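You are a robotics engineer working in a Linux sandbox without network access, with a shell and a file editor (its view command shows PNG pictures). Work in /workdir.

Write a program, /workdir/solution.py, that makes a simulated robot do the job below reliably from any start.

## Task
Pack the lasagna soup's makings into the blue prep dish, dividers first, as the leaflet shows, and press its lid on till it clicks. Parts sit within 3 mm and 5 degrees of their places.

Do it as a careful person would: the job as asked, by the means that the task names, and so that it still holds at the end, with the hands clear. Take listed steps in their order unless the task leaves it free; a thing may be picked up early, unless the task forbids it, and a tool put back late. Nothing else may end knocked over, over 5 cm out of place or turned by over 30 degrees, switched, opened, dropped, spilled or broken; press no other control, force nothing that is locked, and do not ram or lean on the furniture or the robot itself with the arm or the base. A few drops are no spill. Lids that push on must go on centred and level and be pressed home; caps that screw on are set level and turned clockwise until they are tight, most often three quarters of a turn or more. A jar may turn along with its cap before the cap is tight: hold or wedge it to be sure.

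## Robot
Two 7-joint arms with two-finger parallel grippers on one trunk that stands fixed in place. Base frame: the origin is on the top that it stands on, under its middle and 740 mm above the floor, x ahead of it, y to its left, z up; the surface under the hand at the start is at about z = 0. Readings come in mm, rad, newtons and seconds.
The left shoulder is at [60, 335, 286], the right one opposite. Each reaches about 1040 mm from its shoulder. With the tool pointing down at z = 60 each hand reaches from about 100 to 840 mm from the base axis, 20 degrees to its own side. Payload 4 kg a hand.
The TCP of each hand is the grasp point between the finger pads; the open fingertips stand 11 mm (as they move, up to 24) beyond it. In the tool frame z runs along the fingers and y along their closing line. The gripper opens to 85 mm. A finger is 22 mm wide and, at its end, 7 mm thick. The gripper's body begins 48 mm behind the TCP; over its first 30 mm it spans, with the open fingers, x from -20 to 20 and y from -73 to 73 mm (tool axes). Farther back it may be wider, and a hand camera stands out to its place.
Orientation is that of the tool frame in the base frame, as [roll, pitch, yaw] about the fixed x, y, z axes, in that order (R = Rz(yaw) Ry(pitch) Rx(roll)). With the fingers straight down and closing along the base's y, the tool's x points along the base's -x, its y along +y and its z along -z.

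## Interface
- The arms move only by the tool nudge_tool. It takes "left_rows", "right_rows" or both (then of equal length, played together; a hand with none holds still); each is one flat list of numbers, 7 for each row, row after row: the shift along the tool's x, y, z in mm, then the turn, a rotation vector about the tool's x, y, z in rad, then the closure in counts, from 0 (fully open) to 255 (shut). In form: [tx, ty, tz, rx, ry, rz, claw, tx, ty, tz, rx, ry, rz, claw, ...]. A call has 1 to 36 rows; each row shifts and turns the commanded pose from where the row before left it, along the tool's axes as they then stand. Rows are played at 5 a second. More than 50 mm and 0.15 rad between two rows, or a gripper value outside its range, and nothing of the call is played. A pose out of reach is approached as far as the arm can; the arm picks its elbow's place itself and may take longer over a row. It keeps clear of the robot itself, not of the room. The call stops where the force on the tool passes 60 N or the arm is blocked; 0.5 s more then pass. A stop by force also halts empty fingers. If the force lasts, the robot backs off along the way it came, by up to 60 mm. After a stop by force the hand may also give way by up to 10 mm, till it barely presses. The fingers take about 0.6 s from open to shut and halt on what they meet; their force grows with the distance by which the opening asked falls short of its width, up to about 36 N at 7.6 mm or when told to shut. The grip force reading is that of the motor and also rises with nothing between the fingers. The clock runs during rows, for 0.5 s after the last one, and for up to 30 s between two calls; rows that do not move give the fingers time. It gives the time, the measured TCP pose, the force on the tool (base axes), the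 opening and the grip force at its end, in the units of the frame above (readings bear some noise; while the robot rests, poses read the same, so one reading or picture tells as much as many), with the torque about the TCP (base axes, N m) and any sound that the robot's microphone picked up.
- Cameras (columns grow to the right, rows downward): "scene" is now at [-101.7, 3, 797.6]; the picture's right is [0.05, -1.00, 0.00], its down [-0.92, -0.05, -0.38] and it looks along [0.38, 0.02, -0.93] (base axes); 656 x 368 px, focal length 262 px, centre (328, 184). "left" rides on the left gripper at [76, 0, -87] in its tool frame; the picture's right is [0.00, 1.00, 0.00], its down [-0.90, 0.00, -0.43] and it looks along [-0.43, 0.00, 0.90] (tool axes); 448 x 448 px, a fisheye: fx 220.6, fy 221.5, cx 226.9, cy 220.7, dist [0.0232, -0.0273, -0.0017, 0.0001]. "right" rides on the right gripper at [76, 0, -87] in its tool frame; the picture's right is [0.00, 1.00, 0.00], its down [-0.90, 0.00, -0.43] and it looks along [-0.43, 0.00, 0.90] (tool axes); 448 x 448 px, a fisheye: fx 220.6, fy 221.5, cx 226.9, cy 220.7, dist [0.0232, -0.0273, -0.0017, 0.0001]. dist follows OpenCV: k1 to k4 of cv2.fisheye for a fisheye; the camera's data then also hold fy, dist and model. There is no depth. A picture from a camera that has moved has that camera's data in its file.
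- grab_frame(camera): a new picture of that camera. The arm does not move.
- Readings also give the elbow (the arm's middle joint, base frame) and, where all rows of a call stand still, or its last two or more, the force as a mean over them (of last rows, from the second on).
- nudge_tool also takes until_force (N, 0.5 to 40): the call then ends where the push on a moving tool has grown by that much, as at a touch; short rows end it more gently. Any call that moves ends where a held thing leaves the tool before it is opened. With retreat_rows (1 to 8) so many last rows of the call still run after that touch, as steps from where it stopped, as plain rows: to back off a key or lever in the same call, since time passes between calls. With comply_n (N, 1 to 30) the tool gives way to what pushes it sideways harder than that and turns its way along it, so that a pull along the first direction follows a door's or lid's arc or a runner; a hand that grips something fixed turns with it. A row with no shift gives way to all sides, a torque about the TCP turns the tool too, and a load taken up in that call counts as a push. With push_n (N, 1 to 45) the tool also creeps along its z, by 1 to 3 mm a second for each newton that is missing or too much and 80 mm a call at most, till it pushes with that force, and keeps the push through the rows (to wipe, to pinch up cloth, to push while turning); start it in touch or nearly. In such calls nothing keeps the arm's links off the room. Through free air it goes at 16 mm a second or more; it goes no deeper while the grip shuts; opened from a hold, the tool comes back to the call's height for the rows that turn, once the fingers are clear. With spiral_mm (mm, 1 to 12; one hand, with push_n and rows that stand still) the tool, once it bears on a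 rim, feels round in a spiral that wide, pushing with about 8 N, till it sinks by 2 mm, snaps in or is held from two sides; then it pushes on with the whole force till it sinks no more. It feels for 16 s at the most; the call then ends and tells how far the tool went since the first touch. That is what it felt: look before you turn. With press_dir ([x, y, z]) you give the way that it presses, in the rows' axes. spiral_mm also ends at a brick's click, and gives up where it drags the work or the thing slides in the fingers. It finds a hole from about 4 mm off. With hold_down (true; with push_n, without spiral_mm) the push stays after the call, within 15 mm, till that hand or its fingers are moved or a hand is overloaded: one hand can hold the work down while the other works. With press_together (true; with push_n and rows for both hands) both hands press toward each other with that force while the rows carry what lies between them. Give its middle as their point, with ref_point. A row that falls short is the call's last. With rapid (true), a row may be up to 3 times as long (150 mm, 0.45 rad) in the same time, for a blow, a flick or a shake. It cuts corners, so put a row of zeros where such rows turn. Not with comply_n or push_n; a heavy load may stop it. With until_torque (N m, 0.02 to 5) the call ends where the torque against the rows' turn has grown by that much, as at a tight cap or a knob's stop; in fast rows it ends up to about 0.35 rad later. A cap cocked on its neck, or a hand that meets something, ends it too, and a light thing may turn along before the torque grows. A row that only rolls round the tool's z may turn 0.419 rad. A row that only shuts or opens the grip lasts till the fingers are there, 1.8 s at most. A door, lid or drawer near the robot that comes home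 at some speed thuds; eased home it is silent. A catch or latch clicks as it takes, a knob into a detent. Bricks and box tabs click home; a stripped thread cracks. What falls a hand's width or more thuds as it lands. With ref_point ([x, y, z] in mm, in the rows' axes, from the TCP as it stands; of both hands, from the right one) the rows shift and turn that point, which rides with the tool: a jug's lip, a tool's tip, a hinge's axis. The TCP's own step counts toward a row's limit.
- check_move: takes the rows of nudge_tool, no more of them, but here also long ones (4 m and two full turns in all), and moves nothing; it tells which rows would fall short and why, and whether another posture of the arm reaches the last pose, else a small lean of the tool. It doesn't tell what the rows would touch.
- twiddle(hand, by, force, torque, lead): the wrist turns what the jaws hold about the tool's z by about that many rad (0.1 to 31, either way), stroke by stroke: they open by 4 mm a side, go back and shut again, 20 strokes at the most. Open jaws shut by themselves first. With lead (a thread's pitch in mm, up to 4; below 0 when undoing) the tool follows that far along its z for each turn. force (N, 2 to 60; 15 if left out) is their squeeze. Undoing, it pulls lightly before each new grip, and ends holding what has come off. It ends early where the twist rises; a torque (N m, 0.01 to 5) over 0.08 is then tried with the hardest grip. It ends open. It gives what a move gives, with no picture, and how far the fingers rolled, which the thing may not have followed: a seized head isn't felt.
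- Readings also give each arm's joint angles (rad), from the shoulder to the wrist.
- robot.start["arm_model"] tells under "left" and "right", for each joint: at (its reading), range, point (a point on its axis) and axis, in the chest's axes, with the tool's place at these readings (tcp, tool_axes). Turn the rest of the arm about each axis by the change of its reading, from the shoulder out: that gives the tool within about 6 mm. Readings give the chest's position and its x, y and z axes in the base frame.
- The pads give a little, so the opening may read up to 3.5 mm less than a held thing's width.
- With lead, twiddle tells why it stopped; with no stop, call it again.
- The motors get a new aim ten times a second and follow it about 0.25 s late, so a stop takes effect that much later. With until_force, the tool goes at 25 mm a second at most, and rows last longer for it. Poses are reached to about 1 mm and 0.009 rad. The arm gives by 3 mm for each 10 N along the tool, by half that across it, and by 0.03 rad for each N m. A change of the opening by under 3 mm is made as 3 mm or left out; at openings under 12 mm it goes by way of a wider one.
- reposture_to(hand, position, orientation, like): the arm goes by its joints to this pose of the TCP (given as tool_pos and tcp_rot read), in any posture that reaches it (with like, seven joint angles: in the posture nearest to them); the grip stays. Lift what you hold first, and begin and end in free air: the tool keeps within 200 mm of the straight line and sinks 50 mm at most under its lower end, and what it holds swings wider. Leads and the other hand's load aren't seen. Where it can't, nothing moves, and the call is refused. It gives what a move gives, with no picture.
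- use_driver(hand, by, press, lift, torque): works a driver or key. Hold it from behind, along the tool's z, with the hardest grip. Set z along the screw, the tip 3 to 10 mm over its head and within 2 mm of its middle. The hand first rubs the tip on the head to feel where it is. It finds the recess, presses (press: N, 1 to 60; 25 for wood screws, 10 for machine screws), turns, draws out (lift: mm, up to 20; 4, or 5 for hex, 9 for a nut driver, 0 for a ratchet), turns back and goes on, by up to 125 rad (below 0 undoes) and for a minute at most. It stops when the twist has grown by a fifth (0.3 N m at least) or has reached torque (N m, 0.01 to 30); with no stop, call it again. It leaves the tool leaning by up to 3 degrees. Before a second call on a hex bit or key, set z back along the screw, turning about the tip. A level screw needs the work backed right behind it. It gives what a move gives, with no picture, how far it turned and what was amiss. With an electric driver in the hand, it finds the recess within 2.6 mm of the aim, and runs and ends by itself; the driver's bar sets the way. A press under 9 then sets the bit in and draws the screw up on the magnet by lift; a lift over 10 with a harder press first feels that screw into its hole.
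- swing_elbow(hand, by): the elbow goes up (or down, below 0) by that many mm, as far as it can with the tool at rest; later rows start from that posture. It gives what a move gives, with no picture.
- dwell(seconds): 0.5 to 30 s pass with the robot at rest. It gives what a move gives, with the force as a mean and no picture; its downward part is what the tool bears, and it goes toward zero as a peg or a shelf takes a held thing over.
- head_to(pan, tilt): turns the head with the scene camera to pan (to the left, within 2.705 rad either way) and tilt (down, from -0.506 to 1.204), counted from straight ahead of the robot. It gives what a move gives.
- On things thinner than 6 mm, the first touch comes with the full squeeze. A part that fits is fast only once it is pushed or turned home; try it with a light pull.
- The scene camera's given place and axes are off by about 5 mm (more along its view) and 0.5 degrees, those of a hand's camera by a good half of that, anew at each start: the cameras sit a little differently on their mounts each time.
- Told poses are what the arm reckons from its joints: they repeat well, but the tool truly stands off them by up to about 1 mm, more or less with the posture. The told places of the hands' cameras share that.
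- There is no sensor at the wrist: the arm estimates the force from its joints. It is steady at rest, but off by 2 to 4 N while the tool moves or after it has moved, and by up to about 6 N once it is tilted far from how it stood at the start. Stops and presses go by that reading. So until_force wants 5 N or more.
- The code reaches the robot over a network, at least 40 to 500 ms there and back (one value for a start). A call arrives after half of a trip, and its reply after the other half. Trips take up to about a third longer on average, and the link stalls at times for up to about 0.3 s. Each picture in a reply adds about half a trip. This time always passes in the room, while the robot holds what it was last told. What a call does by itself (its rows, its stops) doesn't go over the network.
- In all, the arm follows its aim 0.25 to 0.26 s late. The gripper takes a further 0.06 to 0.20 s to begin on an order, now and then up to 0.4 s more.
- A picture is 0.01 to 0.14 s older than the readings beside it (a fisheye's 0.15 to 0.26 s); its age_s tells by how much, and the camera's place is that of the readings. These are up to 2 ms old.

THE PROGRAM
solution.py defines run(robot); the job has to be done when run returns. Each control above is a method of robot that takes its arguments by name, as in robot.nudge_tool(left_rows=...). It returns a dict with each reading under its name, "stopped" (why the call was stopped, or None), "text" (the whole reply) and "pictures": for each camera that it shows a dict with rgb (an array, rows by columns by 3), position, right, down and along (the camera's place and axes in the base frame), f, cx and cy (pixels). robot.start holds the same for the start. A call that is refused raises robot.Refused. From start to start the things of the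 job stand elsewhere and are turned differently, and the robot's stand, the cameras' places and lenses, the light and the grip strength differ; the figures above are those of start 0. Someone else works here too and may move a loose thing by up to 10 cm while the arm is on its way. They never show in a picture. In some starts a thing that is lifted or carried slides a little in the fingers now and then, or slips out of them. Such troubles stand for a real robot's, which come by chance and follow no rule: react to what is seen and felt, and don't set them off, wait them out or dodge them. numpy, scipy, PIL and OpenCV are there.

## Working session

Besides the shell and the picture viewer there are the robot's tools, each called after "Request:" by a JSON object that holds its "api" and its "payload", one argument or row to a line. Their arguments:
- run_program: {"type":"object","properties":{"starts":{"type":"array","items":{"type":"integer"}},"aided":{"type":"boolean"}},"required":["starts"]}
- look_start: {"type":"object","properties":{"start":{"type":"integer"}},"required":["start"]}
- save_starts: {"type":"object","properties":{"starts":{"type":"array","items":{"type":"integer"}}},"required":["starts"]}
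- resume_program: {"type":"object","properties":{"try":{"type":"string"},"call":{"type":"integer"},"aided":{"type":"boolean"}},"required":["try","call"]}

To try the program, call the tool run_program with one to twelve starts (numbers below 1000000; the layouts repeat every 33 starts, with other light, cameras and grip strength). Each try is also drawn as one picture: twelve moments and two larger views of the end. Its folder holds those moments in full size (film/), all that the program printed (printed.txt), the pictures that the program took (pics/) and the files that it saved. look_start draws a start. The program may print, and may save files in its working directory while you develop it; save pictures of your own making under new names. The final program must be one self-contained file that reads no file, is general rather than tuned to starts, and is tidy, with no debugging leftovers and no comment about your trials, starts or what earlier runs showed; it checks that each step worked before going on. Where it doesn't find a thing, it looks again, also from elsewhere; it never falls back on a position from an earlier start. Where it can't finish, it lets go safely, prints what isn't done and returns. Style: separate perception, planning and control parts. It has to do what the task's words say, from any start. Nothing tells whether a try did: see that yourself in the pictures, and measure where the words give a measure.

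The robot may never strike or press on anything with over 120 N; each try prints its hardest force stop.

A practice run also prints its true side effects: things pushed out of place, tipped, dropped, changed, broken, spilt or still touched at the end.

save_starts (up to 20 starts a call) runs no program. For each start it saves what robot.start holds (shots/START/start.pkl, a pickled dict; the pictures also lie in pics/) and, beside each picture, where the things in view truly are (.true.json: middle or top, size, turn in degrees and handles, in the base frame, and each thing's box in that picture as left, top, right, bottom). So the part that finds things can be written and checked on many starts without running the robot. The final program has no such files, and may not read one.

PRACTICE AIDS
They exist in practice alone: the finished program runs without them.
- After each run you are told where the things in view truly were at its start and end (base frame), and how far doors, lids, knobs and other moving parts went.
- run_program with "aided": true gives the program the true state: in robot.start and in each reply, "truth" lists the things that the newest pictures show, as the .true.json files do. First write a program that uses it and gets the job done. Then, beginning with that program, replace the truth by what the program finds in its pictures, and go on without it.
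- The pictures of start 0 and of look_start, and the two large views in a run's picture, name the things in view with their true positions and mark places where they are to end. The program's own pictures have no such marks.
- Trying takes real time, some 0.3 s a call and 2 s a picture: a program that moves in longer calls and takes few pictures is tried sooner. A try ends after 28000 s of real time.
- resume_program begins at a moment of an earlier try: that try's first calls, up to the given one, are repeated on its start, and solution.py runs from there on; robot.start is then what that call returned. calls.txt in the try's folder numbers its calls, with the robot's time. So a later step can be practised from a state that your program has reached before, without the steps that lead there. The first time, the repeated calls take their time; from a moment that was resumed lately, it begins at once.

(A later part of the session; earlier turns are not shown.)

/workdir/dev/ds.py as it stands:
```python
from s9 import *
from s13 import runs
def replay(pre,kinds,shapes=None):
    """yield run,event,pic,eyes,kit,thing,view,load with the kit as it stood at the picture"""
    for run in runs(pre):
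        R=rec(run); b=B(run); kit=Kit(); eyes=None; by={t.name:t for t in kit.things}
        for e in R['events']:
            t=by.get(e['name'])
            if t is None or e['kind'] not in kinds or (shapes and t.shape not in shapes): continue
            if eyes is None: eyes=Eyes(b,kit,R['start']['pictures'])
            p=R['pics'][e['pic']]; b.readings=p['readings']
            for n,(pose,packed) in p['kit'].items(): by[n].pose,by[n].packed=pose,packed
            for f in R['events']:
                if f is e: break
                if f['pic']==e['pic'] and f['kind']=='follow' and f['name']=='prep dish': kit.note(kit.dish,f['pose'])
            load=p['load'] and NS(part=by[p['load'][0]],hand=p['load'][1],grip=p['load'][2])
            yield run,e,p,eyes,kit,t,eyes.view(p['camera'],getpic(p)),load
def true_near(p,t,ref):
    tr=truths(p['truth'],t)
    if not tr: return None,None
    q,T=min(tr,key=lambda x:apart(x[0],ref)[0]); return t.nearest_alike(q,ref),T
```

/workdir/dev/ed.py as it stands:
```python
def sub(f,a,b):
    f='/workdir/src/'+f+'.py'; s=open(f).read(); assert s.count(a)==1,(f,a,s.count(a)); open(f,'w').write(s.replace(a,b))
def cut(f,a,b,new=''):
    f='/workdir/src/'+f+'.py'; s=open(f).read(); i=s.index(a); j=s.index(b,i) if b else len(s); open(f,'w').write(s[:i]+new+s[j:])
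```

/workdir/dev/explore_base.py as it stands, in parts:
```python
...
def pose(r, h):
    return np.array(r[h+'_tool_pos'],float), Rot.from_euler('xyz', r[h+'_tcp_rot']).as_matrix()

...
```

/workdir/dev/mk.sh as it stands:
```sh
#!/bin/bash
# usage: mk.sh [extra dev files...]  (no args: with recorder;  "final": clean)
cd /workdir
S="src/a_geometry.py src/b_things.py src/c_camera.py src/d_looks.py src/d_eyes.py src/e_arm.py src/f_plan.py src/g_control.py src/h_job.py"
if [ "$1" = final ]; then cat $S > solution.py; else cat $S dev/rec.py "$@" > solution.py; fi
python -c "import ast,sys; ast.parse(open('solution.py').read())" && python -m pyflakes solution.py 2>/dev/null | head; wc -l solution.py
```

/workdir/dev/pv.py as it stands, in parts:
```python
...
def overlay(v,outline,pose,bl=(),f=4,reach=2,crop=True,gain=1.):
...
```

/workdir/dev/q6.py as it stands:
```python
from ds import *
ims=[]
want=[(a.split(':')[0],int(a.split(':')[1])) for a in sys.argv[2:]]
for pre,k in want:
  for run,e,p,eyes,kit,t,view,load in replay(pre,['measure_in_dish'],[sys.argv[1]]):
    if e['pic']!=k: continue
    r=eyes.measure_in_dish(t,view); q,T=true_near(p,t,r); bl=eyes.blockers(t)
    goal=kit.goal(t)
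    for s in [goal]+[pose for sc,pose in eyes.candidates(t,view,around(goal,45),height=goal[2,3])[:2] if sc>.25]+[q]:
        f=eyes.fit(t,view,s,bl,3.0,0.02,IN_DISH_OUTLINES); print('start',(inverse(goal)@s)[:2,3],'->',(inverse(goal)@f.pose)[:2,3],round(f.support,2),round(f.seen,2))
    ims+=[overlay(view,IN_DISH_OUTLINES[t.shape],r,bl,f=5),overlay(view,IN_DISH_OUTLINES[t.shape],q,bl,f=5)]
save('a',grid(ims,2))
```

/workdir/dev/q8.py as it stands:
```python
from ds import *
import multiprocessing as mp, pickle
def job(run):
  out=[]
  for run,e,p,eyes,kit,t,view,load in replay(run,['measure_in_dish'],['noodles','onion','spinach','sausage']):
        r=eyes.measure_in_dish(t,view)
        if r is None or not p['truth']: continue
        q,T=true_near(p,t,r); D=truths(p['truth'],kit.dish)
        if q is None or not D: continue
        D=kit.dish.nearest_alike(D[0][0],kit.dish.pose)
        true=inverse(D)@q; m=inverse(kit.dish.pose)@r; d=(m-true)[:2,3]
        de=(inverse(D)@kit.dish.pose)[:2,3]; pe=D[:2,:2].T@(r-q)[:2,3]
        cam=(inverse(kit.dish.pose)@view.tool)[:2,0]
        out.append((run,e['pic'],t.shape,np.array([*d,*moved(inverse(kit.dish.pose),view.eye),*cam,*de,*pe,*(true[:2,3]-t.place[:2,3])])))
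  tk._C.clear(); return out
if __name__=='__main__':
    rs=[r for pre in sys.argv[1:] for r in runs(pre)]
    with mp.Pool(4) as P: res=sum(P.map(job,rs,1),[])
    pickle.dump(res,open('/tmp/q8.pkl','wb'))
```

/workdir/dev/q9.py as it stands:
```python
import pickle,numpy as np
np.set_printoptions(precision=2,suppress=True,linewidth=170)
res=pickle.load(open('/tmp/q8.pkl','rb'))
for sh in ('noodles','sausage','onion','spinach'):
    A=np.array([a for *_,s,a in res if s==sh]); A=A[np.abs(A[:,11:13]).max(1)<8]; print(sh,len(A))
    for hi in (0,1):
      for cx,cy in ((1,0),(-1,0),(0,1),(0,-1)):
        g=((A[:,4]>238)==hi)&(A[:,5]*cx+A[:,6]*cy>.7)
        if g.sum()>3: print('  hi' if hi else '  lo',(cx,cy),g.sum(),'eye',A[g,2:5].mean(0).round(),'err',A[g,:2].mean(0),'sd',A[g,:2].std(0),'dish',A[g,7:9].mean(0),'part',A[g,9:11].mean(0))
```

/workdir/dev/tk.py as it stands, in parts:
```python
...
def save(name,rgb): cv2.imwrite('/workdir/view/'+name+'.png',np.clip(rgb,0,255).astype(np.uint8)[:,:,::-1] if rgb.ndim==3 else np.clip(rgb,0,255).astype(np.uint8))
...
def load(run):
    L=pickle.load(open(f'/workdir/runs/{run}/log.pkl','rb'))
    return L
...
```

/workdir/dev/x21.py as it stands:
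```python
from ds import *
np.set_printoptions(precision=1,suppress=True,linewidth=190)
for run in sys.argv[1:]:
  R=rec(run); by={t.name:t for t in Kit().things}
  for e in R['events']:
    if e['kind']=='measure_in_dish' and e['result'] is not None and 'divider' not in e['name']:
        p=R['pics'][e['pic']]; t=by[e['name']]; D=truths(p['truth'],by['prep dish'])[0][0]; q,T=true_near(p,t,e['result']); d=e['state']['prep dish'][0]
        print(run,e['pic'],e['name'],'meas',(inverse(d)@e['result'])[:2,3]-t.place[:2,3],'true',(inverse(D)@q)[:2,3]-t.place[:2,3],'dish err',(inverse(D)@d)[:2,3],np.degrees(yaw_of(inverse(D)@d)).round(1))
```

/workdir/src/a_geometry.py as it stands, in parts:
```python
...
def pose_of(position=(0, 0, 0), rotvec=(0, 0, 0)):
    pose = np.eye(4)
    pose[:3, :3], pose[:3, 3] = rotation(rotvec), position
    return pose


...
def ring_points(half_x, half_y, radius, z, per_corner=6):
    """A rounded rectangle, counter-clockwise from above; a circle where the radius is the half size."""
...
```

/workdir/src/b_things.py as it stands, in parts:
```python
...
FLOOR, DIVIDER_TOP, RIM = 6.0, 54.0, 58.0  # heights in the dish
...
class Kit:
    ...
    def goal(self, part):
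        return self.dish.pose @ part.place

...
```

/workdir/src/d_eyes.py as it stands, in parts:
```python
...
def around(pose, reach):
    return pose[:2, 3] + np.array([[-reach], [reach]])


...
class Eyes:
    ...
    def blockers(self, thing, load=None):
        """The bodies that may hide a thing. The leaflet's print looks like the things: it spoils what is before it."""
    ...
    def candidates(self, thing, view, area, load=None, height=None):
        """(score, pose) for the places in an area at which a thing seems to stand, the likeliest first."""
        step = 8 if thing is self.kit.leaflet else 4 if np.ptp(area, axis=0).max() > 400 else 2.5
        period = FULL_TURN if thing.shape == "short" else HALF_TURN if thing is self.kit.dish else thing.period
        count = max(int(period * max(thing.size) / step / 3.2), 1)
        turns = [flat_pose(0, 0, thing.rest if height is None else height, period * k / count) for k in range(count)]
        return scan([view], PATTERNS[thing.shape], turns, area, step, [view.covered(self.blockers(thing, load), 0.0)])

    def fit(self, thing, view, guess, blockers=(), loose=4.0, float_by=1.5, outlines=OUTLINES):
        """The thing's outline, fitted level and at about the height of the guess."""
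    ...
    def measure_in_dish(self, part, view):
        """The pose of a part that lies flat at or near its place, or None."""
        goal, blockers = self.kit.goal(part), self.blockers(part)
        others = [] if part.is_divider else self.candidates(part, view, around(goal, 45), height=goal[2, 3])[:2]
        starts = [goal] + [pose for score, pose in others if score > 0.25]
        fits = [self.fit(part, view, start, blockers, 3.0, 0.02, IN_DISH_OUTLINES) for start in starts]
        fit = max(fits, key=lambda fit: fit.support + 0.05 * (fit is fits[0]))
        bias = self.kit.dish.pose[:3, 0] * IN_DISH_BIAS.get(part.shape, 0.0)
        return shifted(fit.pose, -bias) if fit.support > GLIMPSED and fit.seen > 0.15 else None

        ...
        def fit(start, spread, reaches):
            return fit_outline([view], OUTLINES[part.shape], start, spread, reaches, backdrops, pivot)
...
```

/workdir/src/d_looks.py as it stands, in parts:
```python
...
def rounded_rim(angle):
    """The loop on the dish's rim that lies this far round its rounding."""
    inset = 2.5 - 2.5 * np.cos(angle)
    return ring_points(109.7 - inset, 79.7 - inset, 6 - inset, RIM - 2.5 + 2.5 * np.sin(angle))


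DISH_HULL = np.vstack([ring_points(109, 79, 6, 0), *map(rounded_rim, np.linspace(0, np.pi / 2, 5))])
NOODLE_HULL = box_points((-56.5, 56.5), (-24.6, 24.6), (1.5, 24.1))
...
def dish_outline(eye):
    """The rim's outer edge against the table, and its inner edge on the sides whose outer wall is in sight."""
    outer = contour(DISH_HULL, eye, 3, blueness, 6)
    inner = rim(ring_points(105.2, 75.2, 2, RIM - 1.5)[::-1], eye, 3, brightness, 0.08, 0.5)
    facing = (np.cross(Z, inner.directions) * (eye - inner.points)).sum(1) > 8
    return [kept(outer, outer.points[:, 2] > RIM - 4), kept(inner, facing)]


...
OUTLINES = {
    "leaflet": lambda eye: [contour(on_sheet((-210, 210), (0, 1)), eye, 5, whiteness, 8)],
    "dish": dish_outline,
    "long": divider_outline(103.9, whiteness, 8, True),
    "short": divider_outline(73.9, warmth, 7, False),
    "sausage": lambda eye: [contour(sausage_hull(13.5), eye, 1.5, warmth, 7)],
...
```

```bash
cd /workdir/dev; cat > e4.py <<'EOF'
from ed import *
sub('d_looks','ring_points(109.7 - inset, 79.7 - inset, 6 - inset, RIM - 2.5 + 2.5 * np.sin(angle))','ring_points(109.1 - inset, 79.3 - inset, 6 - inset, RIM - 1.9 + 2.5 * np.sin(angle))')
sub('d_looks','ring_points(105.2, 75.2, 2, RIM - 1.5)','ring_points(104.7, 74.9, 2, RIM - 0.9)')
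sub('d_looks','ring_points(109, 79, 6, 0)','ring_points(108.4, 78.6, 6, 0)')
EOF
python e4.py; sed -i 's/^        r=eyes.measure_in_dish(t,view)$/        eyes.follow(kit.dish,view); r=eyes.measure_in_dish(t,view)/' q8.py; time python q8.py 044 045 047 048 049 050; cat >> q9.py <<'EOF'
    print('  all',A[:,:2].mean(0),A[:,:2].std(0),np.abs(A[:,:2]).max(0))
EOF
python q9.py
```

```text
noodles 103
  lo (1, 0) 21 eye [ 41. -38. 218.] err [0.27 0.38] sd [0.83 0.48] dish [ 0.17 -0.21] part [0.37 0.23]
  lo (-1, 0) 18 eye [-113.  -37.  218.] err [-0.29  0.22] sd [0.56 0.28] dish [ 0.38 -0.47] part [ 0.06 -0.22]
  lo (0, 1) 10 eye [-36.  29. 222.] err [-0.01 -0.11] sd [0.41 0.69] dish [ 0.17 -0.06] part [ 0.02 -0.03]
  lo (0, -1) 6 eye [ -38. -115.  221.] err [ 0.05 -0.28] sd [0.77 0.4 ] dish [-0.17  0.53] part [-0.28  0.41]
  hi (-1, 0) 13 eye [-35.  -5. 247.] err [-0.11 -0.22] sd [0.43 0.53] dish [0.22 0.22] part [ 0.16 -0.05]
  hi (0, 1) 21 eye [ -0.  31. 246.] err [ 0.18 -0.18] sd [0.52 0.74] dish [ 0.06 -0.1 ] part [ 0.12 -0.16]
  hi (0, -1) 12 eye [ -0. -29. 245.] err [0.53 0.55] sd [0.33 0.68] dish [ 0.05 -0.14] part [0.59 0.41]
  all [0.1 0.1] [0.64 0.64] [3.29 1.73]
sausage 195
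  lo (1, 0) 44 eye [ 49.  38. 214.] err [-0.09 -0.37] sd [0.7  0.54] dish [0.25 0.36] part [ 0.13 -0.02]
  lo (-1, 0) 39 eye [-127.   39.  213.] err [ 0.19 -0.64] sd [0.57 0.44] dish [ 0.32 -0.01] part [ 0.78 -0.39]
  lo (0, 1) 14 eye [-37.  90. 219.] err [0.03 0.2 ] sd [0.43 1.45] dish [-0.12 -0.15] part [-0.02  0.11]
  lo (0, -1) 10 eye [-37. -27. 219.] err [-0.09 -0.25] sd [0.58 0.62] dish [-0.01 -0.32] part [-0.02 -0.5 ]
  hi (-1, 0) 22 eye [-31.   1. 247.] err [ 0.43 -0.06] sd [0.57 0.43] dish [0.37 0.39] part [0.73 0.25]
  hi (0, 1) 42 eye [ -0.  31. 246.] err [-0.1  -0.31] sd [0.53 0.37] dish [ 0.06 -0.1 ] part [ 0.09 -0.29]
  hi (0, -1) 24 eye [ -0. -29. 245.] err [0.14 0.33] sd [0.74 0.74] dish [ 0.05 -0.14] part [0.19 0.18]
  all [ 0.06 -0.24] [0.63 0.7 ] [1.82 5.19]
onion 89
  lo (1, 0) 22 eye [121. -15. 221.] err [ 0.08 -0.02] sd [0.61 0.57] dish [0.23 0.13] part [0.33 0.09]
  lo (-1, 0) 18 eye [ 13.  93. 220.] err [-0.3   0.65] sd [0.43 0.57] dish [ 0.21 -0.65] part [-0.01 -0.15]
  lo (0, 1) 19 eye [ 23.  95. 220.] err [-0.42  0.75] sd [0.42 0.55] dish [ 0.31 -0.68] part [-0.02 -0.09]
  lo (0, -1) 23 eye [119. -16. 220.] err [ 0.08 -0.02] sd [0.59 0.56] dish [0.23 0.08] part [0.31 0.06]
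  hi (-1, 0) 11 eye [-31.   1. 247.] err [-0.07 -0.75] sd [0.43 0.64] dish [0.37 0.39] part [ 0.24 -0.22]
  hi (0, 1) 21 eye [ -0.  31. 246.] err [-0.4   0.19] sd [0.61 0.48] dish [ 0.06 -0.1 ] part [-0.22 -0.12]
  hi (0, -1) 12 eye [ -0. -29. 245.] err [0.21 0.02] sd [0.78 0.48] dish [ 0.05 -0.14] part [ 0.26 -0.12]
  all [-0.15  0.1 ] [0.63 0.69] [1.46 1.79]
spinach 89
  lo (1, 0) 18 eye [119.  15. 220.] err [-0.27  0.19] sd [0.52 0.48] dish [ 0.04 -0.13] part [-0.28 -0.01]
  lo (-1, 0) 21 eye [ 14. -91. 220.] err [-0.04 -0.31] sd [0.46 0.45] dish [0.23 0.35] part [0.22 0.1 ]
  lo (0, 1) 20 eye [114.  17. 220.] err [-0.28  0.17] sd [0.5  0.47] dish [ 0.11 -0.13] part [-0.21 -0.03]
  lo (0, -1) 22 eye [ 19. -93. 220.] err [-0.08 -0.34] sd [0.48 0.49] dish [0.3  0.38] part [0.26 0.11]
  hi (-1, 0) 11 eye [-31.   1. 247.] err [-0.03 -0.47] sd [0.3 0.4] dish [0.37 0.39] part [0.42 0.05]
  hi (0, 1) 21 eye [ -0.  31. 246.] err [0.05 0.13] sd [0.57 0.62] dish [ 0.06 -0.1 ] part [-0.02 -0.19]
  hi (0, -1) 12 eye [ -0. -29. 245.] err [ 0.25 -0.03] sd [0.44 0.58] dish [ 0.05 -0.14] part [ 0.3  -0.18]
  all [-0.05 -0.08] [0.51 0.59] [1.71 1.28]
real	1m11.731s
user	2m15.260s
sys	0m3.921s
```

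```bash
cd /workdir/dev; python - <<'EOF'
import pickle,numpy as np
np.set_printoptions(precision=1,suppress=True,linewidth=170)
for run,pic,s,a in pickle.load(open('/tmp/q8.pkl','rb')):
    if np.hypot(*a[:2])>1.9: print(run,pic,s,a)
EOF
```

```text
044_start55 44 sausage [ -0.2   5.2 -36.4  97.8 215.2   0.    1.   -0.4  -0.3  -0.3   5.2   1.9  -2.9]
044_start56 19 sausage [ -1.8  -1.6  50.8  53.4 213.7   1.    0.    1.    0.9  -0.3  -0.3   2.2  -0.4]
044_start63 47 noodles [  1.8  -1.2   0.   32.4 252.3  -0.    1.   -0.3   0.6   1.2  -0.3   0.7  -0.6]
047_start200 34 noodles [  3.3  -0.7  68.9 -37.9 198.5   1.   -0.   -2.2   0.5   0.7   0.1   0.1   1.9]
048_start308 43 sausage [  1.1   1.8  -1.3 -27.9 247.3  -0.   -1.   -0.5  -1.4   0.1   0.   -1.1  -0.4]
049_start311 30 noodles [  1.5   1.2 118.3 -38.1 158.2   0.8  -0.    0.3  -1.7   1.5  -0.3   4.   -0.3]
```

```bash
cd /workdir/dev; sed -i 's/    r=eyes.measure_in_dish(t,view); q,T/    eyes.follow(kit.dish,view); r=eyes.measure_in_dish(t,view); q,T/; s/f=5)/f=5,gain=1.6)/g' q6.py; python q6.py sausage 044_start55:44
```

```text
start [0. 0.] -> [2.29 2.33] 0.52 0.7
start [4.99 0.3 ] -> [2.94 2.34] 0.53 0.69
start [-32.21  35.62] -> [-33.83  39.5 ] 0.17 0.71
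start [ 2.17 -2.84] -> [ 2.7  -3.36] 0.85 1.0
```

View /workdir/view/a.png

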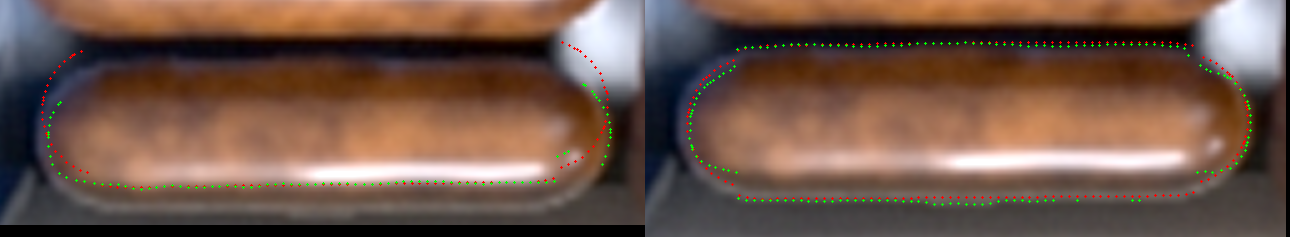

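```bash
cd /workdir/dev; cat > e5.py <<'EOF'
from ed import *
sub('d_eyes','''        others = [] if part.is_divider else self.candidates(part, view, around(goal, 45), height=goal[2, 3])[:2]
        starts = [goal] + [pose for score, pose in others if score > 0.25]
''','''        starts = [goal]
        if not part.is_divider:
            others = self.candidates(part, view, around(goal, 45), height=goal[2, 3])[:2]
            starts += [pose for score, pose in others if score > 0.25] + [goal @ pose_of(Y * y) for y in (-3.5, 3.5)]
''')
EOF
python e5.py; awk 'length>120' ../src/*.py; python q8.py 041 042 044 045 047 048 049 050; python q9.py | grep -E '^[a-z]|all'; python - <<'EOF'
import pickle,numpy as np
np.set_printoptions(precision=1,suppress=True,linewidth=170)
for run,pic,s,a in pickle.load(open('/tmp/q8.pkl','rb')):
    if np.hypot(*a[:2])>1.9: print(run,pic,s,a)
EOF
```

```text
noodles 125
  all [0.13 0.09] [0.62 0.64] [3.29 1.73]
sausage 248
  all [ 0.1  -0.23] [0.61 0.6 ] [1.82 1.78]
onion 109
  all [-0.15  0.13] [0.62 0.77] [1.46 1.79]
spinach 110
  all [-0.04 -0.06] [0.5  0.68] [1.71 2.04]
041_start34 64 spinach [ -0.5  -1.8 -28.4   3.8 244.9  -1.   -0.    0.3   0.2  -0.1  -1.4   0.9   1.7]
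041_start34 71 spinach [ -0.5  -2.  -29.8   2.7 245.1  -1.   -0.    0.2   0.3  -0.2  -1.5   0.9   1.7]
044_start56 19 sausage [ -1.8  -1.6  50.8  53.4 213.7   1.    0.    1.    0.9  -0.3  -0.3   2.2  -0.4]
044_start63 47 noodles [  1.8  -1.2   0.   32.4 252.3  -0.    1.   -0.3   0.6   1.2  -0.3   0.7  -0.6]
047_start200 34 noodles [  3.3  -0.7  68.9 -37.9 198.5   1.   -0.   -2.2   0.5   0.7   0.1   0.1   1.9]
048_start308 43 sausage [  1.1   1.8  -1.3 -27.9 247.3  -0.   -1.   -0.5  -1.4   0.1   0.   -1.1  -0.4]
049_start311 30 noodles [  1.5   1.2 118.3 -38.1 158.2   0.8  -0.    0.3  -1.7   1.5  -0.3   4.   -0.3]
```

```bash
cd /workdir; dev/mk.sh
```

```text
2347 solution.py
```

Request:
{"api": "run_program", "payload": {
  "starts": [324,325,326,327,328,329,330,331,332,340],
  "aided": true
}}

```text
start 324: the program ran to its end; ended at 387 s after 229 calls; force stops 0; side effects: none; picture: runs/051_start324/film.png
truly, at the start (base frame, mm): prep dish middle [298.0, -17.0, 29.0], turned -79.0 degrees; long divider middle [253.0, -317.0, 30.0], turned -113.0 degrees; short divider middle [209.0, -298.0, 30.0], turned -113.0 degrees; browned sausage middle [315.0, 375.0, 19.0], turned -90.0 degrees; browned sausage middle [365.0, 372.0, 19.0], turned -95.0 degrees; lasagna noodle bundle middle [320.0, 198.0, 13.0], turned -98.0 degrees; onion tub middle [189.0, 351.0, 21.0], turned -126.0 degrees; spinach tub middle [101.0, 21.0, 21.0], turned -133.0 degrees; dish lid middle [436.0, -400.0, 17.0], turned -4.0 degrees; oblong plate middle [340.0, 373.0, 6.0], turned -93.0 degrees; leaflet middle [636.0, 3.0, 133.0], turned -85.0 degrees; divider holder middle [231.0, -307.0, 10.0], turned -113.0 degrees
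truly, at the end (base frame, mm): prep dish middle [298.0, -19.0, 29.0], turned -79.0 degrees; long divider middle [298.0, -19.0, 30.0], turned -79.0 degrees; short divider middle [304.0, -49.0, 30.0], turned -169.0 degrees; browned sausage middle [313.0, 23.0, 20.0], turned -79.0 degrees; browned sausage middle [345.0, 29.0, 20.0], turned -79.0 degrees; lasagna noodle bundle middle [253.0, 12.0, 19.0], turned -79.0 degrees; onion tub middle [349.0, -78.0, 27.0], turned -130.0 degrees; spinach tub middle [274.0, -93.0, 27.0], turned 162.0 degrees; dish lid middle [298.0, -19.0, 67.0], turned 101.0 degrees; leaflet middle [636.0, 3.0, 133.0], turned -85.0 degrees; divider holder middle [231.0, -307.0, 10.0], turned -113.0 degrees; oblong plate middle [340.0, 373.0, 6.0], turned -93.0 degrees
  > drag first sausage by [-2.1  0.1] yaw 0 wall 0 call 89
All is packed and the lid is on.
TRUE long(0.0,0.0,0|0,0) shor(0.2,-0.6,0|0,0) saus(-0.2,1.3,0|0,0) saus(-0.4,0.7,0|0,0) nood(-1.0,-0.3,0|0,0) onio(-0.8,0.3,0|0,0) spin(0.3,0.2,0|0,0) lid(0.0,0.0,0|0,0)
cpu 22 pics 45

start 325: the program ran to its end; ended at 505 s after 291 calls; force stops 0; side effects: none; picture: runs/051_start325/film.png
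truly, at the start (base frame, mm): prep dish middle [215.0, 142.0, 29.0], turned 23.0 degrees; long divider middle [224.0, -199.0, 30.0], turned -121.0 degrees; short divider middle [183.0, -174.0, 30.0], turned -121.0 degrees; browned sausage middle [384.0, 406.0, 19.0], turned -103.0 degrees; browned sausage middle [432.0, 393.0, 19.0], turned -108.0 degrees; lasagna noodle bundle middle [226.0, 444.0, 13.0], turned 82.0 degrees; onion tub middle [416.0, 235.0, 21.0], turned -12.0 degrees; spinach tub middle [278.0, -51.0, 21.0], turned 86.0 degrees; dish lid middle [491.0, -337.0, 17.0], turned -127.0 degrees; oblong plate middle [408.0, 400.0, 6.0], turned -106.0 degrees; divider holder middle [204.0, -187.0, 10.0], turned -121.0 degrees; leaflet middle [712.0, 45.0, 133.0], turned -89.0 degrees
truly, at the end (base frame, mm): prep dish middle [217.0, 143.0, 29.0], turned 23.0 degrees; long divider middle [217.0, 143.0, 30.0], turned 23.0 degrees; short divider middle [245.0, 155.0, 30.0], turned -67.0 degrees; browned sausage middle [163.0, 178.0, 20.0], turned -156.0 degrees; browned sausage middle [173.0, 149.0, 20.0], turned -157.0 degrees; lasagna noodle bundle middle [197.0, 94.0, 19.0], turned 23.0 degrees; onion tub middle [264.0, 205.0, 27.0], turned 25.0 degrees; spinach tub middle [294.0, 135.0, 27.0], turned 124.0 degrees; dish lid middle [217.0, 143.0, 67.0], turned 23.0 degrees; oblong plate middle [408.0, 400.0, 6.0], turned -106.0 degrees; divider holder middle [204.0, -187.0, 10.0], turned -121.0 degrees
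  > rescue first sausage at [384. 404.  19.] tilt 0 (true [0. 2. 0.] tilt 0) call 63
  > rescue second sausage at [431. 393.  19.] tilt 0 (true [ 1. -0.  0.] tilt 0) call 103
  > drag second sausage by [ 2.4 -0.1] yaw 0 wall -0 call 146
lid: the right arm was stopped on its way
  > found lid at [ 486. -194.   16.] tilt 0 (true [1. 0. 0.] tilt 0) pic 47
All is packed and the lid is on.
TRUE long(0.0,0.0,0|0,0) shor(0.1,-0.5,0|0,1) saus(2.0,-0.7,0|1,0) saus(-0.2,0.7,0|0,0) nood(0.4,0.7,0|0,0) onio(-0.9,0.1,0|0,0) spin(0.2,0.6,0|0,0) lid(0.0,0.0,0|0,0)
cpu 35 pics 53

start 326: the program ran to its end; ended at 566 s after 287 calls; force stops 0; side effects: none; picture: runs/051_start326/film.png
truly, at the start (base frame, mm): prep dish middle [288.0, 120.0, 29.0], turned 151.0 degrees; long divider middle [197.0, -169.0, 30.0], turned -123.0 degrees; short divider middle [157.0, -143.0, 30.0], turned -123.0 degrees; browned sausage middle [480.0, 404.0, 19.0], turned -69.0 degrees; browned sausage middle [527.0, 419.0, 19.0], turned -74.0 degrees; lasagna noodle bundle middle [237.0, 328.0, 13.0], turned 155.0 degrees; onion tub middle [477.0, -103.0, 21.0], turned -144.0 degrees; spinach tub middle [490.0, 135.0, 21.0], turned -106.0 degrees; dish lid middle [488.0, -335.0, 17.0], turned 107.0 degrees; leaflet middle [688.0, 43.0, 133.0], turned -83.0 degrees; divider holder middle [177.0, -156.0, 10.0], turned -123.0 degrees; oblong plate middle [503.0, 412.0, 6.0], turned -72.0 degrees
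truly, at the end (base frame, mm): prep dish middle [284.0, 122.0, 29.0], turned 151.0 degrees; long divider middle [284.0, 122.0, 30.0], turned 151.0 degrees; short divider middle [257.0, 137.0, 30.0], turned -119.0 degrees; browned sausage middle [290.0, 56.0, 20.0], turned 151.0 degrees; browned sausage middle [306.0, 85.0, 20.0], turned 151.0 degrees; lasagna noodle bundle middle [336.0, 137.0, 19.0], turned 151.0 degrees; onion tub middle [205.0, 122.0, 27.0], turned -68.0 degrees; spinach tub middle [243.0, 188.0, 27.0], turned -124.0 degrees; dish lid middle [284.0, 122.0, 67.0], turned 151.0 degrees; divider holder middle [177.0, -156.0, 10.0], turned -123.0 degrees; oblong plate middle [503.0, 412.0, 6.0], turned -72.0 degrees; leaflet middle [688.0, 43.0, 133.0], turned -83.0 degrees
   refused reposture_to it found no way there; nothing moved
  > square long divider call 36
first sausage: it is not in the fingers
  > found first sausage at [492. 408.  19.] tilt 0 (true [-1. -0.  0.] tilt 72) pic 20
  > rescue first sausage at [492. 408.  19.] tilt 0 (true [-1. -0.  0.] tilt 72) call 113
  > drag noodle bundle by [ 1.9 -1.5] yaw -0 wall 0 call 199
All is packed and the lid is on.
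TRUE long(0.0,0.0,0|0,0) shor(-0.0,-0.9,0|0,0) saus(0.8,0.8,-4|0,72) saus(0.8,-0.3,0|0,0) nood(-0.2,-0.3,0|0,0) onio(0.6,1.0,0|0,0) spin(0.0,0.2,0|0,0) lid(0.0,0.0,0|0,0)
cpu 27 pics 53

start 327: the program ran to its end; ended at 372 s after 226 calls; force stops 0; side effects: none; picture: runs/051_start327/film.png
truly, at the start (base frame, mm): prep dish middle [406.0, 115.0, 29.0], turned -17.0 degrees; long divider middle [229.0, -197.0, 30.0], turned -82.0 degrees; short divider middle [181.0, -204.0, 30.0], turned -82.0 degrees; browned sausage middle [400.0, 408.0, 19.0], turned -108.0 degrees; browned sausage middle [447.0, 390.0, 19.0], turned -113.0 degrees; lasagna noodle bundle middle [208.0, 291.0, 13.0], turned -3.0 degrees; onion tub middle [191.0, 186.0, 21.0], turned -94.0 degrees; spinach tub middle [181.0, 38.0, 21.0], turned 59.0 degrees; dish lid middle [407.0, -333.0, 17.0], turned -3.0 degrees; oblong plate middle [424.0, 399.0, 6.0], turned -111.0 degrees; leaflet middle [697.0, 91.0, 133.0], turned -89.0 degrees; divider holder middle [205.0, -200.0, 10.0], turned -82.0 degrees
truly, at the end (base frame, mm): prep dish middle [407.0, 115.0, 29.0], turned -17.0 degrees; long divider middle [407.0, 115.0, 30.0], turned -17.0 degrees; short divider middle [435.0, 106.0, 30.0], turned -107.0 degrees; browned sausage middle [377.0, 147.0, 20.0], turned 163.0 degrees; browned sausage middle [386.0, 178.0, 20.0], turned 163.0 degrees; lasagna noodle bundle middle [360.0, 90.0, 19.0], turned -17.0 degrees; onion tub middle [484.0, 130.0, 27.0], turned -161.0 degrees; spinach tub middle [461.0, 58.0, 27.0], turned 56.0 degrees; dish lid middle [407.0, 115.0, 67.0], turned -17.0 degrees; leaflet middle [697.0, 91.0, 133.0], turned -89.0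 degrees; oblong plate middle [424.0, 399.0, 6.0], turned -111.0 degrees; divider holder middle [205.0, -200.0, 10.0], turned -82.0 degrees
   eyes measure onion tub -> None pic 28
All is packed and the lid is on.
TRUE long(0.0,0.0,0|0,0) shor(-0.4,0.6,0|0,0) saus(-0.5,0.1,0|0,0) saus(-0.0,-0.2,0|0,0) nood(0.4,0.4,0|0,0) onio(1.7,0.1,0|0,0) spin(-0.3,-0.7,0|0,0) lid(0.0,0.0,0|0,0)
cpu 21 pics 45

start 328: the program ran to its end; ended at 385 s after 220 calls; force stops 0; side effects: none; picture: runs/051_start328/film.png
truly, at the start (base frame, mm): prep dish middle [350.0, -93.0, 29.0], turned 139.0 degrees; long divider middle [241.0, -359.0, 30.0], turned -123.0 degrees; short divider middle [200.0, -333.0, 30.0], turned -123.0 degrees; browned sausage middle [524.0, 219.0, 19.0], turned -70.0 degrees; browned sausage middle [572.0, 234.0, 19.0], turned -75.0 degrees; lasagna noodle bundle middle [172.0, 309.0, 13.0], turned -122.0 degrees; onion tub middle [194.0, 127.0, 21.0], turned -99.0 degrees; spinach tub middle [344.0, 212.0, 21.0], turned -164.0 degrees; dish lid middle [525.0, -531.0, 17.0], turned 112.0 degrees; leaflet middle [606.0, -117.0, 133.0], turned -90.0 degrees; divider holder middle [221.0, -346.0, 10.0], turned -123.0 degrees; oblong plate middle [548.0, 227.0, 6.0], turned -73.0 degrees
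truly, at the end (base frame, mm): prep dish middle [349.0, -93.0, 29.0], turned 139.0 degrees; long divider middle [349.0, -92.0, 30.0], turned 139.0 degrees; short divider middle [327.0, -73.0, 30.0], turned -131.0 degrees; browned sausage middle [343.0, -160.0, 20.0], turned -41.0 degrees; browned sausage middle [364.0, -135.0, 20.0], turned -41.0 degrees; lasagna noodle bundle middle [404.0, -90.0, 19.0], turned 138.0 degrees; onion tub middle [273.0, -76.0, 27.0], turned -155.0 degrees; spinach tub middle [323.0, -20.0, 27.0], turned -130.0 degrees; dish lid middle [349.0, -93.0, 67.0], turned 138.0 degrees; leaflet middle [606.0, -117.0, 133.0], turned -90.0 degrees; divider holder middle [220.0, -346.0, 10.0], turned -123.0 degrees; oblong plate middle [548.0, 227.0, 6.0], turned -73.0 degrees
All is packed and the lid is on.
TRUE long(0.7,-0.8,0|0,0) shor(-0.7,0.3,0|0,0) saus(-1.4,0.5,0|0,0) saus(-0.9,-0.1,0|0,0) nood(-1.5,-0.3,0|-1,0) onio(1.0,-0.3,0|0,0) spin(-0.4,0.3,0|0,0) lid(0.0,0.0,0|-1,0)
cpu 22 pics 43

start 329: the program ran to its end; ended at 340 s after 212 calls; force stops 0; side effects: none; picture: runs/051_start329/film.png
truly, at the start (base frame, mm): prep dish middle [327.0, -44.0, 29.0], turned 168.0 degrees; long divider middle [258.0, -347.0, 30.0], turned -100.0 degrees; short divider middle [210.0, -339.0, 30.0], turned -100.0 degrees; browned sausage middle [396.0, 278.0, 19.0], turned -105.0 degrees; browned sausage middle [443.0, 262.0, 19.0], turned -110.0 degrees; lasagna noodle bundle middle [224.0, 195.0, 13.0], turned -5.0 degrees; onion tub middle [90.0, 232.0, 21.0], turned -142.0 degrees; spinach tub middle [147.0, 117.0, 21.0], turned -168.0 degrees; dish lid middle [476.0, -355.0, 17.0], turned -173.0 degrees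; leaflet middle [674.0, -17.0, 133.0], turned -82.0 degrees; oblong plate middle [420.0, 270.0, 6.0], turned -108.0 degrees; divider holder middle [234.0, -343.0, 10.0], turned -100.0 degrees
truly, at the end (base frame, mm): prep dish middle [327.0, -43.0, 29.0], turned 168.0 degrees; long divider middle [327.0, -44.0, 30.0], turned 168.0 degrees; short divider middle [297.0, -38.0, 30.0], turned -102.0 degrees; browned sausage middle [359.0, -72.0, 20.0], turned 169.0 degrees; browned sausage middle [351.0, -104.0, 20.0], turned 168.0 degrees; lasagna noodle bundle middle [373.0, -14.0, 19.0], turned -12.0 degrees; onion tub middle [253.0, -66.0, 27.0], turned -135.0 degrees; spinach tub middle [268.0, 8.0, 27.0], turned -165.0 degrees; dish lid middle [327.0, -43.0, 67.0], turned 168.0 degrees; leaflet middle [674.0, -17.0, 133.0], turned -82.0 degrees; divider holder middle [234.0, -343.0, 10.0], turned -100.0 degrees; oblong plate middle [420.0, 270.0, 6.0], turned -108.0 degrees
All is packed and the lid is on.
TRUE long(-0.2,1.0,0|0,0) shor(1.3,-0.4,0|0,0) saus(1.8,0.7,0|0,0) saus(0.7,-0.3,0|1,0) nood(-1.0,0.1,0|0,0) onio(-0.2,-0.4,0|0,0) spin(0.5,0.0,0|0,0) lid(0.0,0.0,0|0,0)
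cpu 20 pics 42

start 330: the program ran to its end; ended at 445 s after 279 calls; force stops 0; side effects: none; picture: runs/051_start330/film.png
truly, at the start (base frame, mm): prep dish middle [432.0, -75.0, 29.0], turned -76.0 degrees; long divider middle [186.0, -227.0, 30.0], turned -100.0 degrees; short divider middle [138.0, -219.0, 30.0], turned -100.0 degrees; browned sausage middle [441.0, 355.0, 19.0], turned -52.0 degrees; browned sausage middle [482.0, 384.0, 19.0], turned -57.0 degrees; lasagna noodle bundle middle [269.0, 196.0, 13.0], turned -39.0 degrees; onion tub middle [205.0, 11.0, 21.0], turned 68.0 degrees; spinach tub middle [500.0, 192.0, 21.0], turned 180.0 degrees; dish lid middle [501.0, -392.0, 17.0], turned -34.0 degrees; leaflet middle [700.0, 17.0, 133.0], turned -94.0 degrees; oblong plate middle [461.0, 370.0, 6.0], turned -55.0 degrees; divider holder middle [162.0, -223.0, 10.0], turned -100.0 degrees
truly, at the end (base frame, mm): prep dish middle [433.0, -75.0, 29.0], turned -76.0 degrees; long divider middle [433.0, -75.0, 30.0], turned -76.0 degrees; short divider middle [440.0, -104.0, 30.0], turned -166.0 degrees; browned sausage middle [477.0, -25.0, 20.0], turned -77.0 degrees; browned sausage middle [445.0, -32.0, 20.0], turned -76.0 degrees; lasagna noodle bundle middle [387.0, -47.0, 19.0], turned -77.0 degrees; onion tub middle [486.0, -133.0, 27.0], turned 7.0 degrees; spinach tub middle [412.0, -150.0, 27.0], turned 119.0 degrees; dish lid middle [433.0, -75.0, 67.0], turned -76.0 degrees; leaflet middle [700.0, 17.0, 133.0], turned -94.0 degrees; divider holder middle [162.0, -223.0, 10.0], turned -100.0 degrees
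short divider: the left arm was stopped on its way
  > found short divider at [ 150. -227.   43.] tilt 0 (true [-0.  1.  1.] tilt 0) pic 12
  > rescue short divider at [ 150. -227.   43.] tilt 0 (true [-0.  1.  1.] tilt 0) call 63
short divider: it is not in the fingers
  > found short divider at [ 151. -226.   44.] tilt 0 (true [-1.  1.  0.] tilt 0) pic 16
  > rescue short divider at [ 151. -226.   44.] tilt 0 (true [-1.  1.  0.] tilt 0) call 85
  > hand_over 0.0 call 91
  > drag noodle bundle by [ 1.  -1.7] yaw -0 wall 0 call 239
All is packed and the lid is on.
TRUE long(-0.0,0.0,0|0,0) shor(-0.2,0.2,0|0,0) saus(0.1,0.8,0|-1,0) saus(-0.8,0.0,0|0,0) nood(-0.3,0.1,0|-1,0) onio(1.2,0.3,0|0,0) spin(-0.6,-0.2,0|0,0) lid(-0.0,0.0,0|0,0)
cpu 38 pics 55

start 331: the program ran to its end; ended at 403 s after 240 calls; force stops 0; side effects: none; picture: runs/051_start331/film.png
truly, at the start (base frame, mm): prep dish middle [302.0, -6.0, 29.0], turned 147.0 degrees; long divider middle [220.0, -315.0, 30.0], turned -56.0 degrees; short divider middle [180.0, -342.0, 30.0], turned -56.0 degrees; browned sausage middle [448.0, 303.0, 19.0], turned -105.0 degrees; browned sausage middle [495.0, 287.0, 19.0], turned -110.0 degrees; lasagna noodle bundle middle [194.0, 181.0, 13.0], turned -165.0 degrees; onion tub middle [287.0, 313.0, 21.0], turned -45.0 degrees; spinach tub middle [495.0, 105.0, 21.0], turned 161.0 degrees; dish lid middle [387.0, -335.0, 17.0], turned 90.0 degrees; oblong plate middle [472.0, 295.0, 6.0], turned -108.0 degrees; leaflet middle [680.0, -62.0, 133.0], turned -91.0 degrees; divider holder middle [200.0, -329.0, 10.0], turned -56.0 degrees
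truly, at the end (base frame, mm): prep dish middle [302.0, -6.0, 29.0], turned 147.0 degrees; long divider middle [302.0, -7.0, 30.0], turned 147.0 degrees; short divider middle [277.0, 10.0, 30.0], turned -123.0 degrees; browned sausage middle [321.0, -45.0, 20.0], turned 148.0 degrees; browned sausage middle [304.0, -72.0, 20.0], turned 148.0 degrees; lasagna noodle bundle middle [355.0, 7.0, 19.0], turned 147.0 degrees; onion tub middle [224.0, -2.0, 27.0], turned -64.0 degrees; spinach tub middle [264.0, 63.0, 27.0], turned 143.0 degrees; dish lid middle [302.0, -6.0, 67.0], turned 148.0 degrees; divider holder middle [200.0, -329.0, 10.0], turned -56.0 degrees; leaflet middle [680.0, -62.0, 133.0], turned -91.0 degrees; oblong plate middle [472.0, 295.0, 6.0], turned -108.0 degrees
  > drag second sausage by [ 3.1 -0.1] yaw 0 wall -0 call 107
  > drag onion tub by [ 1.9 -1.4] yaw -45 wall -0 call 166
  > drag onion tub by [-1.9  0.1] yaw -45 wall -0 call 175
All is packed and the lid is on.
TRUE long(-0.5,0.8,0|0,0) shor(0.2,0.3,0|0,1) saus(0.4,0.3,0|1,0) saus(0.8,0.4,0|1,0) nood(0.6,-1.8,0|0,0) onio(-1.1,0.5,0|0,0) spin(1.6,-0.4,0|0,0) lid(0.0,-0.0,0|1,0)
cpu 22 pics 45

start 332: the program ran to its end; ended at 455 s after 244 calls; force stops 0; side effects: none; picture: runs/051_start332/film.png
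truly, at the start (base frame, mm): prep dish middle [332.0, 135.0, 29.0], turned 3.0 degrees; long divider middle [231.0, -149.0, 30.0], turned -80.0 degrees; short divider middle [183.0, -157.0, 30.0], turned -80.0 degrees; browned sausage middle [467.0, 461.0, 19.0], turned -87.0 degrees; browned sausage middle [517.0, 461.0, 19.0], turned -92.0 degrees; lasagna noodle bundle middle [250.0, 445.0, 13.0], turned -48.0 degrees; onion tub middle [362.0, 325.0, 21.0], turned 37.0 degrees; spinach tub middle [480.0, 278.0, 21.0], turned 145.0 degrees; dish lid middle [557.0, -257.0, 17.0], turned -167.0 degrees; oblong plate middle [492.0, 461.0, 6.0], turned -90.0 degrees; leaflet middle [671.0, 101.0, 133.0], turned -81.0 degrees; divider holder middle [207.0, -153.0, 10.0], turned -80.0 degrees
truly, at the end (base frame, mm): prep dish middle [334.0, 135.0, 29.0], turned 2.0 degrees; long divider middle [334.0, 134.0, 30.0], turned 2.0 degrees; short divider middle [364.0, 136.0, 30.0], turned -88.0 degrees; browned sausage middle [296.0, 154.0, 20.0], turned -178.0 degrees; browned sausage middle [292.0, 186.0, 20.0], turned -178.0 degrees; lasagna noodle bundle middle [299.0, 95.0, 19.0], turned 2.0 degrees; onion tub middle [401.0, 175.0, 27.0], turned 24.0 degrees; spinach tub middle [402.0, 99.0, 27.0], turned 103.0 degrees; dish lid middle [334.0, 135.0, 67.0], turned -178.0 degrees; leaflet middle [671.0, 101.0, 133.0], turned -81.0 degrees; divider holder middle [207.0, -153.0, 10.0], turned -80.0 degrees; oblong plate middle [492.0, 461.0, 6.0], turned -90.0 degrees
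  > drag first sausage by [-0.3  2.2] yaw 2 wall 0 call 87
  > drag noodle bundle by [2.3 0.1] yaw -0 wall 0 call 152
All is packed and the lid is on.
TRUE long(-0.0,-1.0,0|0,0) shor(-0.0,-0.0,0|0,0) saus(-2.2,-1.6,0|0,0) saus(0.7,-1.7,0|0,0) nood(1.6,-0.8,0|0,0) onio(0.5,-0.0,0|0,0) spin(-1.2,0.7,0|0,0) lid(0.0,0.0,0|0,0)
cpu 23 pics 44

start 340: the program ran to its end; ended at 420 s after 262 calls; force stops 0; side effects: none; picture: runs/051_start340/film.png
truly, at the start (base frame, mm): prep dish middle [522.0, 2.0, 29.0], turned 169.0 degrees; long divider middle [269.0, 168.0, 30.0], turned -171.0 degrees; short divider middle [262.0, 215.0, 30.0], turned -171.0 degrees; browned sausage middle [778.0, -6.0, 19.0], turned 156.0 degrees; browned sausage middle [756.0, -51.0, 19.0], turned 151.0 degrees; lasagna noodle bundle middle [763.0, 225.0, 13.0], turned -52.0 degrees; onion tub middle [625.0, 177.0, 21.0], turned -36.0 degrees; spinach tub middle [504.0, 160.0, 21.0], turned -142.0 degrees; dish lid middle [232.0, -15.0, 17.0], turned -103.0 degrees; divider holder middle [265.0, 192.0, 10.0], turned -171.0 degrees; leaflet middle [663.0, -291.0, 133.0], turned 179.0 degrees
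truly, at the end (base frame, mm): prep dish middle [522.0, 2.0, 29.0], turned 169.0 degrees; long divider middle [522.0, 2.0, 30.0], turned 169.0 degrees; short divider middle [493.0, 7.0, 30.0], turned 79.0 degrees; browned sausage middle [556.0, -28.0, 20.0], turned 170.0 degrees; browned sausage middle [550.0, -59.0, 20.0], turned 169.0 degrees; lasagna noodle bundle middle [566.0, 32.0, 19.0], turned -11.0 degrees; onion tub middle [449.0, -22.0, 27.0], turned -91.0 degrees; spinach tub middle [463.0, 53.0, 27.0], turned -178.0 degrees; dish lid middle [522.0, 2.0, 67.0], turned -11.0 degrees; oblong plate middle [767.0, -29.0, 6.0], turned 153.0 degrees; leaflet middle [663.0, -291.0, 133.0], turned 179.0 degrees; divider holder middle [265.0, 191.0, 10.0], turned -172.0 degrees
  > rescue first sausage at [752. -52.  19.] tilt 0 (true [4. 1. 0.] tilt 0) call 62
  > rescue second sausage at [778.  -5.  19.] tilt 0 (true [-0. -1.  0.] tilt 0) call 99
   eyes follow spinach tub -> False pic 35
  > found spinach tub at [506. 161.  21.] tilt 0 (true [-2. -1.  0.] tilt 0) pic 39
All is packed and the lid is on.
TRUE long(0.0,0.0,0|0,0) shor(0.6,0.6,0|0,0) saus(-1.1,0.5,0|0,0) saus(-1.1,1.0,0|1,0) nood(0.5,0.2,0|0,0) onio(-0.3,-1.0,0|0,0) spin(-0.8,-0.3,0|0,0) lid(0.0,0.0,0|0,0)
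cpu 31 pics 50
```

```bash
cd /workdir/dev; python x21.py 051_start332 051_start325 | grep -E 'first'; python - <<'EOF'
import pickle,numpy as np
R=pickle.load(open('/workdir/runs/051_start332/rec.pkl','rb')); last=None
for i,(n,kw,r) in enumerate(R['calls']):
    T=r.get('truth') or []
    s=str([(t['centre'][:2],t['yaw'],t['tilt']) for t in sorted(T,key=lambda t:t['name']) if t['name'] in('browned sausage','prep dish') and t['centre'][1]<250 and t['centre'][2]<30])
    if s!=last and T and i>80: print(i+1,n,s)
    last=s
EOF
```

```text
051_start332 16 first sausage meas [-0.3  2.2] true [0.8 1. ] dish err [0.6 0.3] -0.5
051_start332 17 first sausage meas [-0.5 -0.9] true [-1.2  0.1] dish err [-0.6  0.8] -0.3
051_start332 39 first sausage meas [-1.3  0.3] true [-1.2  0.1] dish err [-1.3 -0.8] -0.5
051_start325 17 first sausage meas [0.4 1.4] true [ 2.  -0.7] dish err [-1.1 -0.1] -0.1
051_start325 41 first sausage meas [1.6 0.4] true [ 2.  -0.7] dish err [-1.  -0.5] -0.1
051_start325 48 first sausage meas [2.1 0.3] true [ 2.  -0.7] dish err [-0.9 -0.4] -0.1
84 nudge_tool [([294.0, 187.0], -178.0, 0), ([334.0, 134.0], 3.0, 0)]
96 nudge_tool [([296.0, 188.0], -178.0, 0), ([334.0, 134.0], 3.0, 0)]
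97 nudge_tool [([290.0, 186.0], -177.0, 0), ([334.0, 134.0], 3.0, 0)]
98 nudge_tool [([291.0, 187.0], -177.0, 0), ([334.0, 134.0], 3.0, 0)]
99 nudge_tool [([292.0, 186.0], -178.0, 0), ([334.0, 134.0], 3.0, 0)]
125 nudge_tool [([296.0, 154.0], -178.0, 0), ([292.0, 186.0], -178.0, 0), ([334.0, 134.0], 3.0, 0)]
237 nudge_tool [([296.0, 154.0], -178.0, 0), ([292.0, 186.0], -178.0, 0), ([334.0, 135.0], 3.0, 0)]
239 nudge_tool [([296.0, 154.0], -178.0, 0), ([292.0, 186.0], -178.0, 0), ([334.0, 135.0], 2.0, 0)]
```

```bash
cd /workdir/dev; cat > q11.py <<'EOF'
from ds import *
for run,e,p,eyes,kit,t,view,load in replay(sys.argv[1],['follow'],[sys.argv[2]]):
    if e['pic']!=int(sys.argv[3]): continue
    q,T=true_near(p,t,t.pose); bl=eyes.blockers(t); print('last',t.pose[:3,3],'true',q[:3,3],'eye',view.eye)
    for s,c in eyes.candidates(t,view,around(t.pose,130)): f=eyes.fit(t,view,c,bl); print(round(s,2),c[:3,3],f.pose[:3,3],round(f.support,2),round(f.seen,2))
    f=eyes.fit(t,view,q,bl); print('from true',f.pose[:3,3],f.support,f.seen)
    save('a',overlay(view,OUTLINES[t.shape],q,bl,f=2,crop=False))
EOF
python q11.py 051_start340 spinach 35
```

```text
last [500. 156.   0.] true [504. 160.   0.] eye [496.89  81.15 218.82]
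0.69 [507.5 148.5   0. ] [505.36 159.93   0.  ] 0.4 1.0
0.13 [590.  233.5   0. ] [590.  233.5   0. ] 0.0 0.69
0.13 [412.5 233.5   0. ] [412.5 233.5   0. ] 0.0 0.67
0.11 [627.5  43.5   0. ] [627.5  43.5   0. ] 0.0 0.33
from true [504.85 159.82   0.  ] 0.7016129032258065 1.0
```

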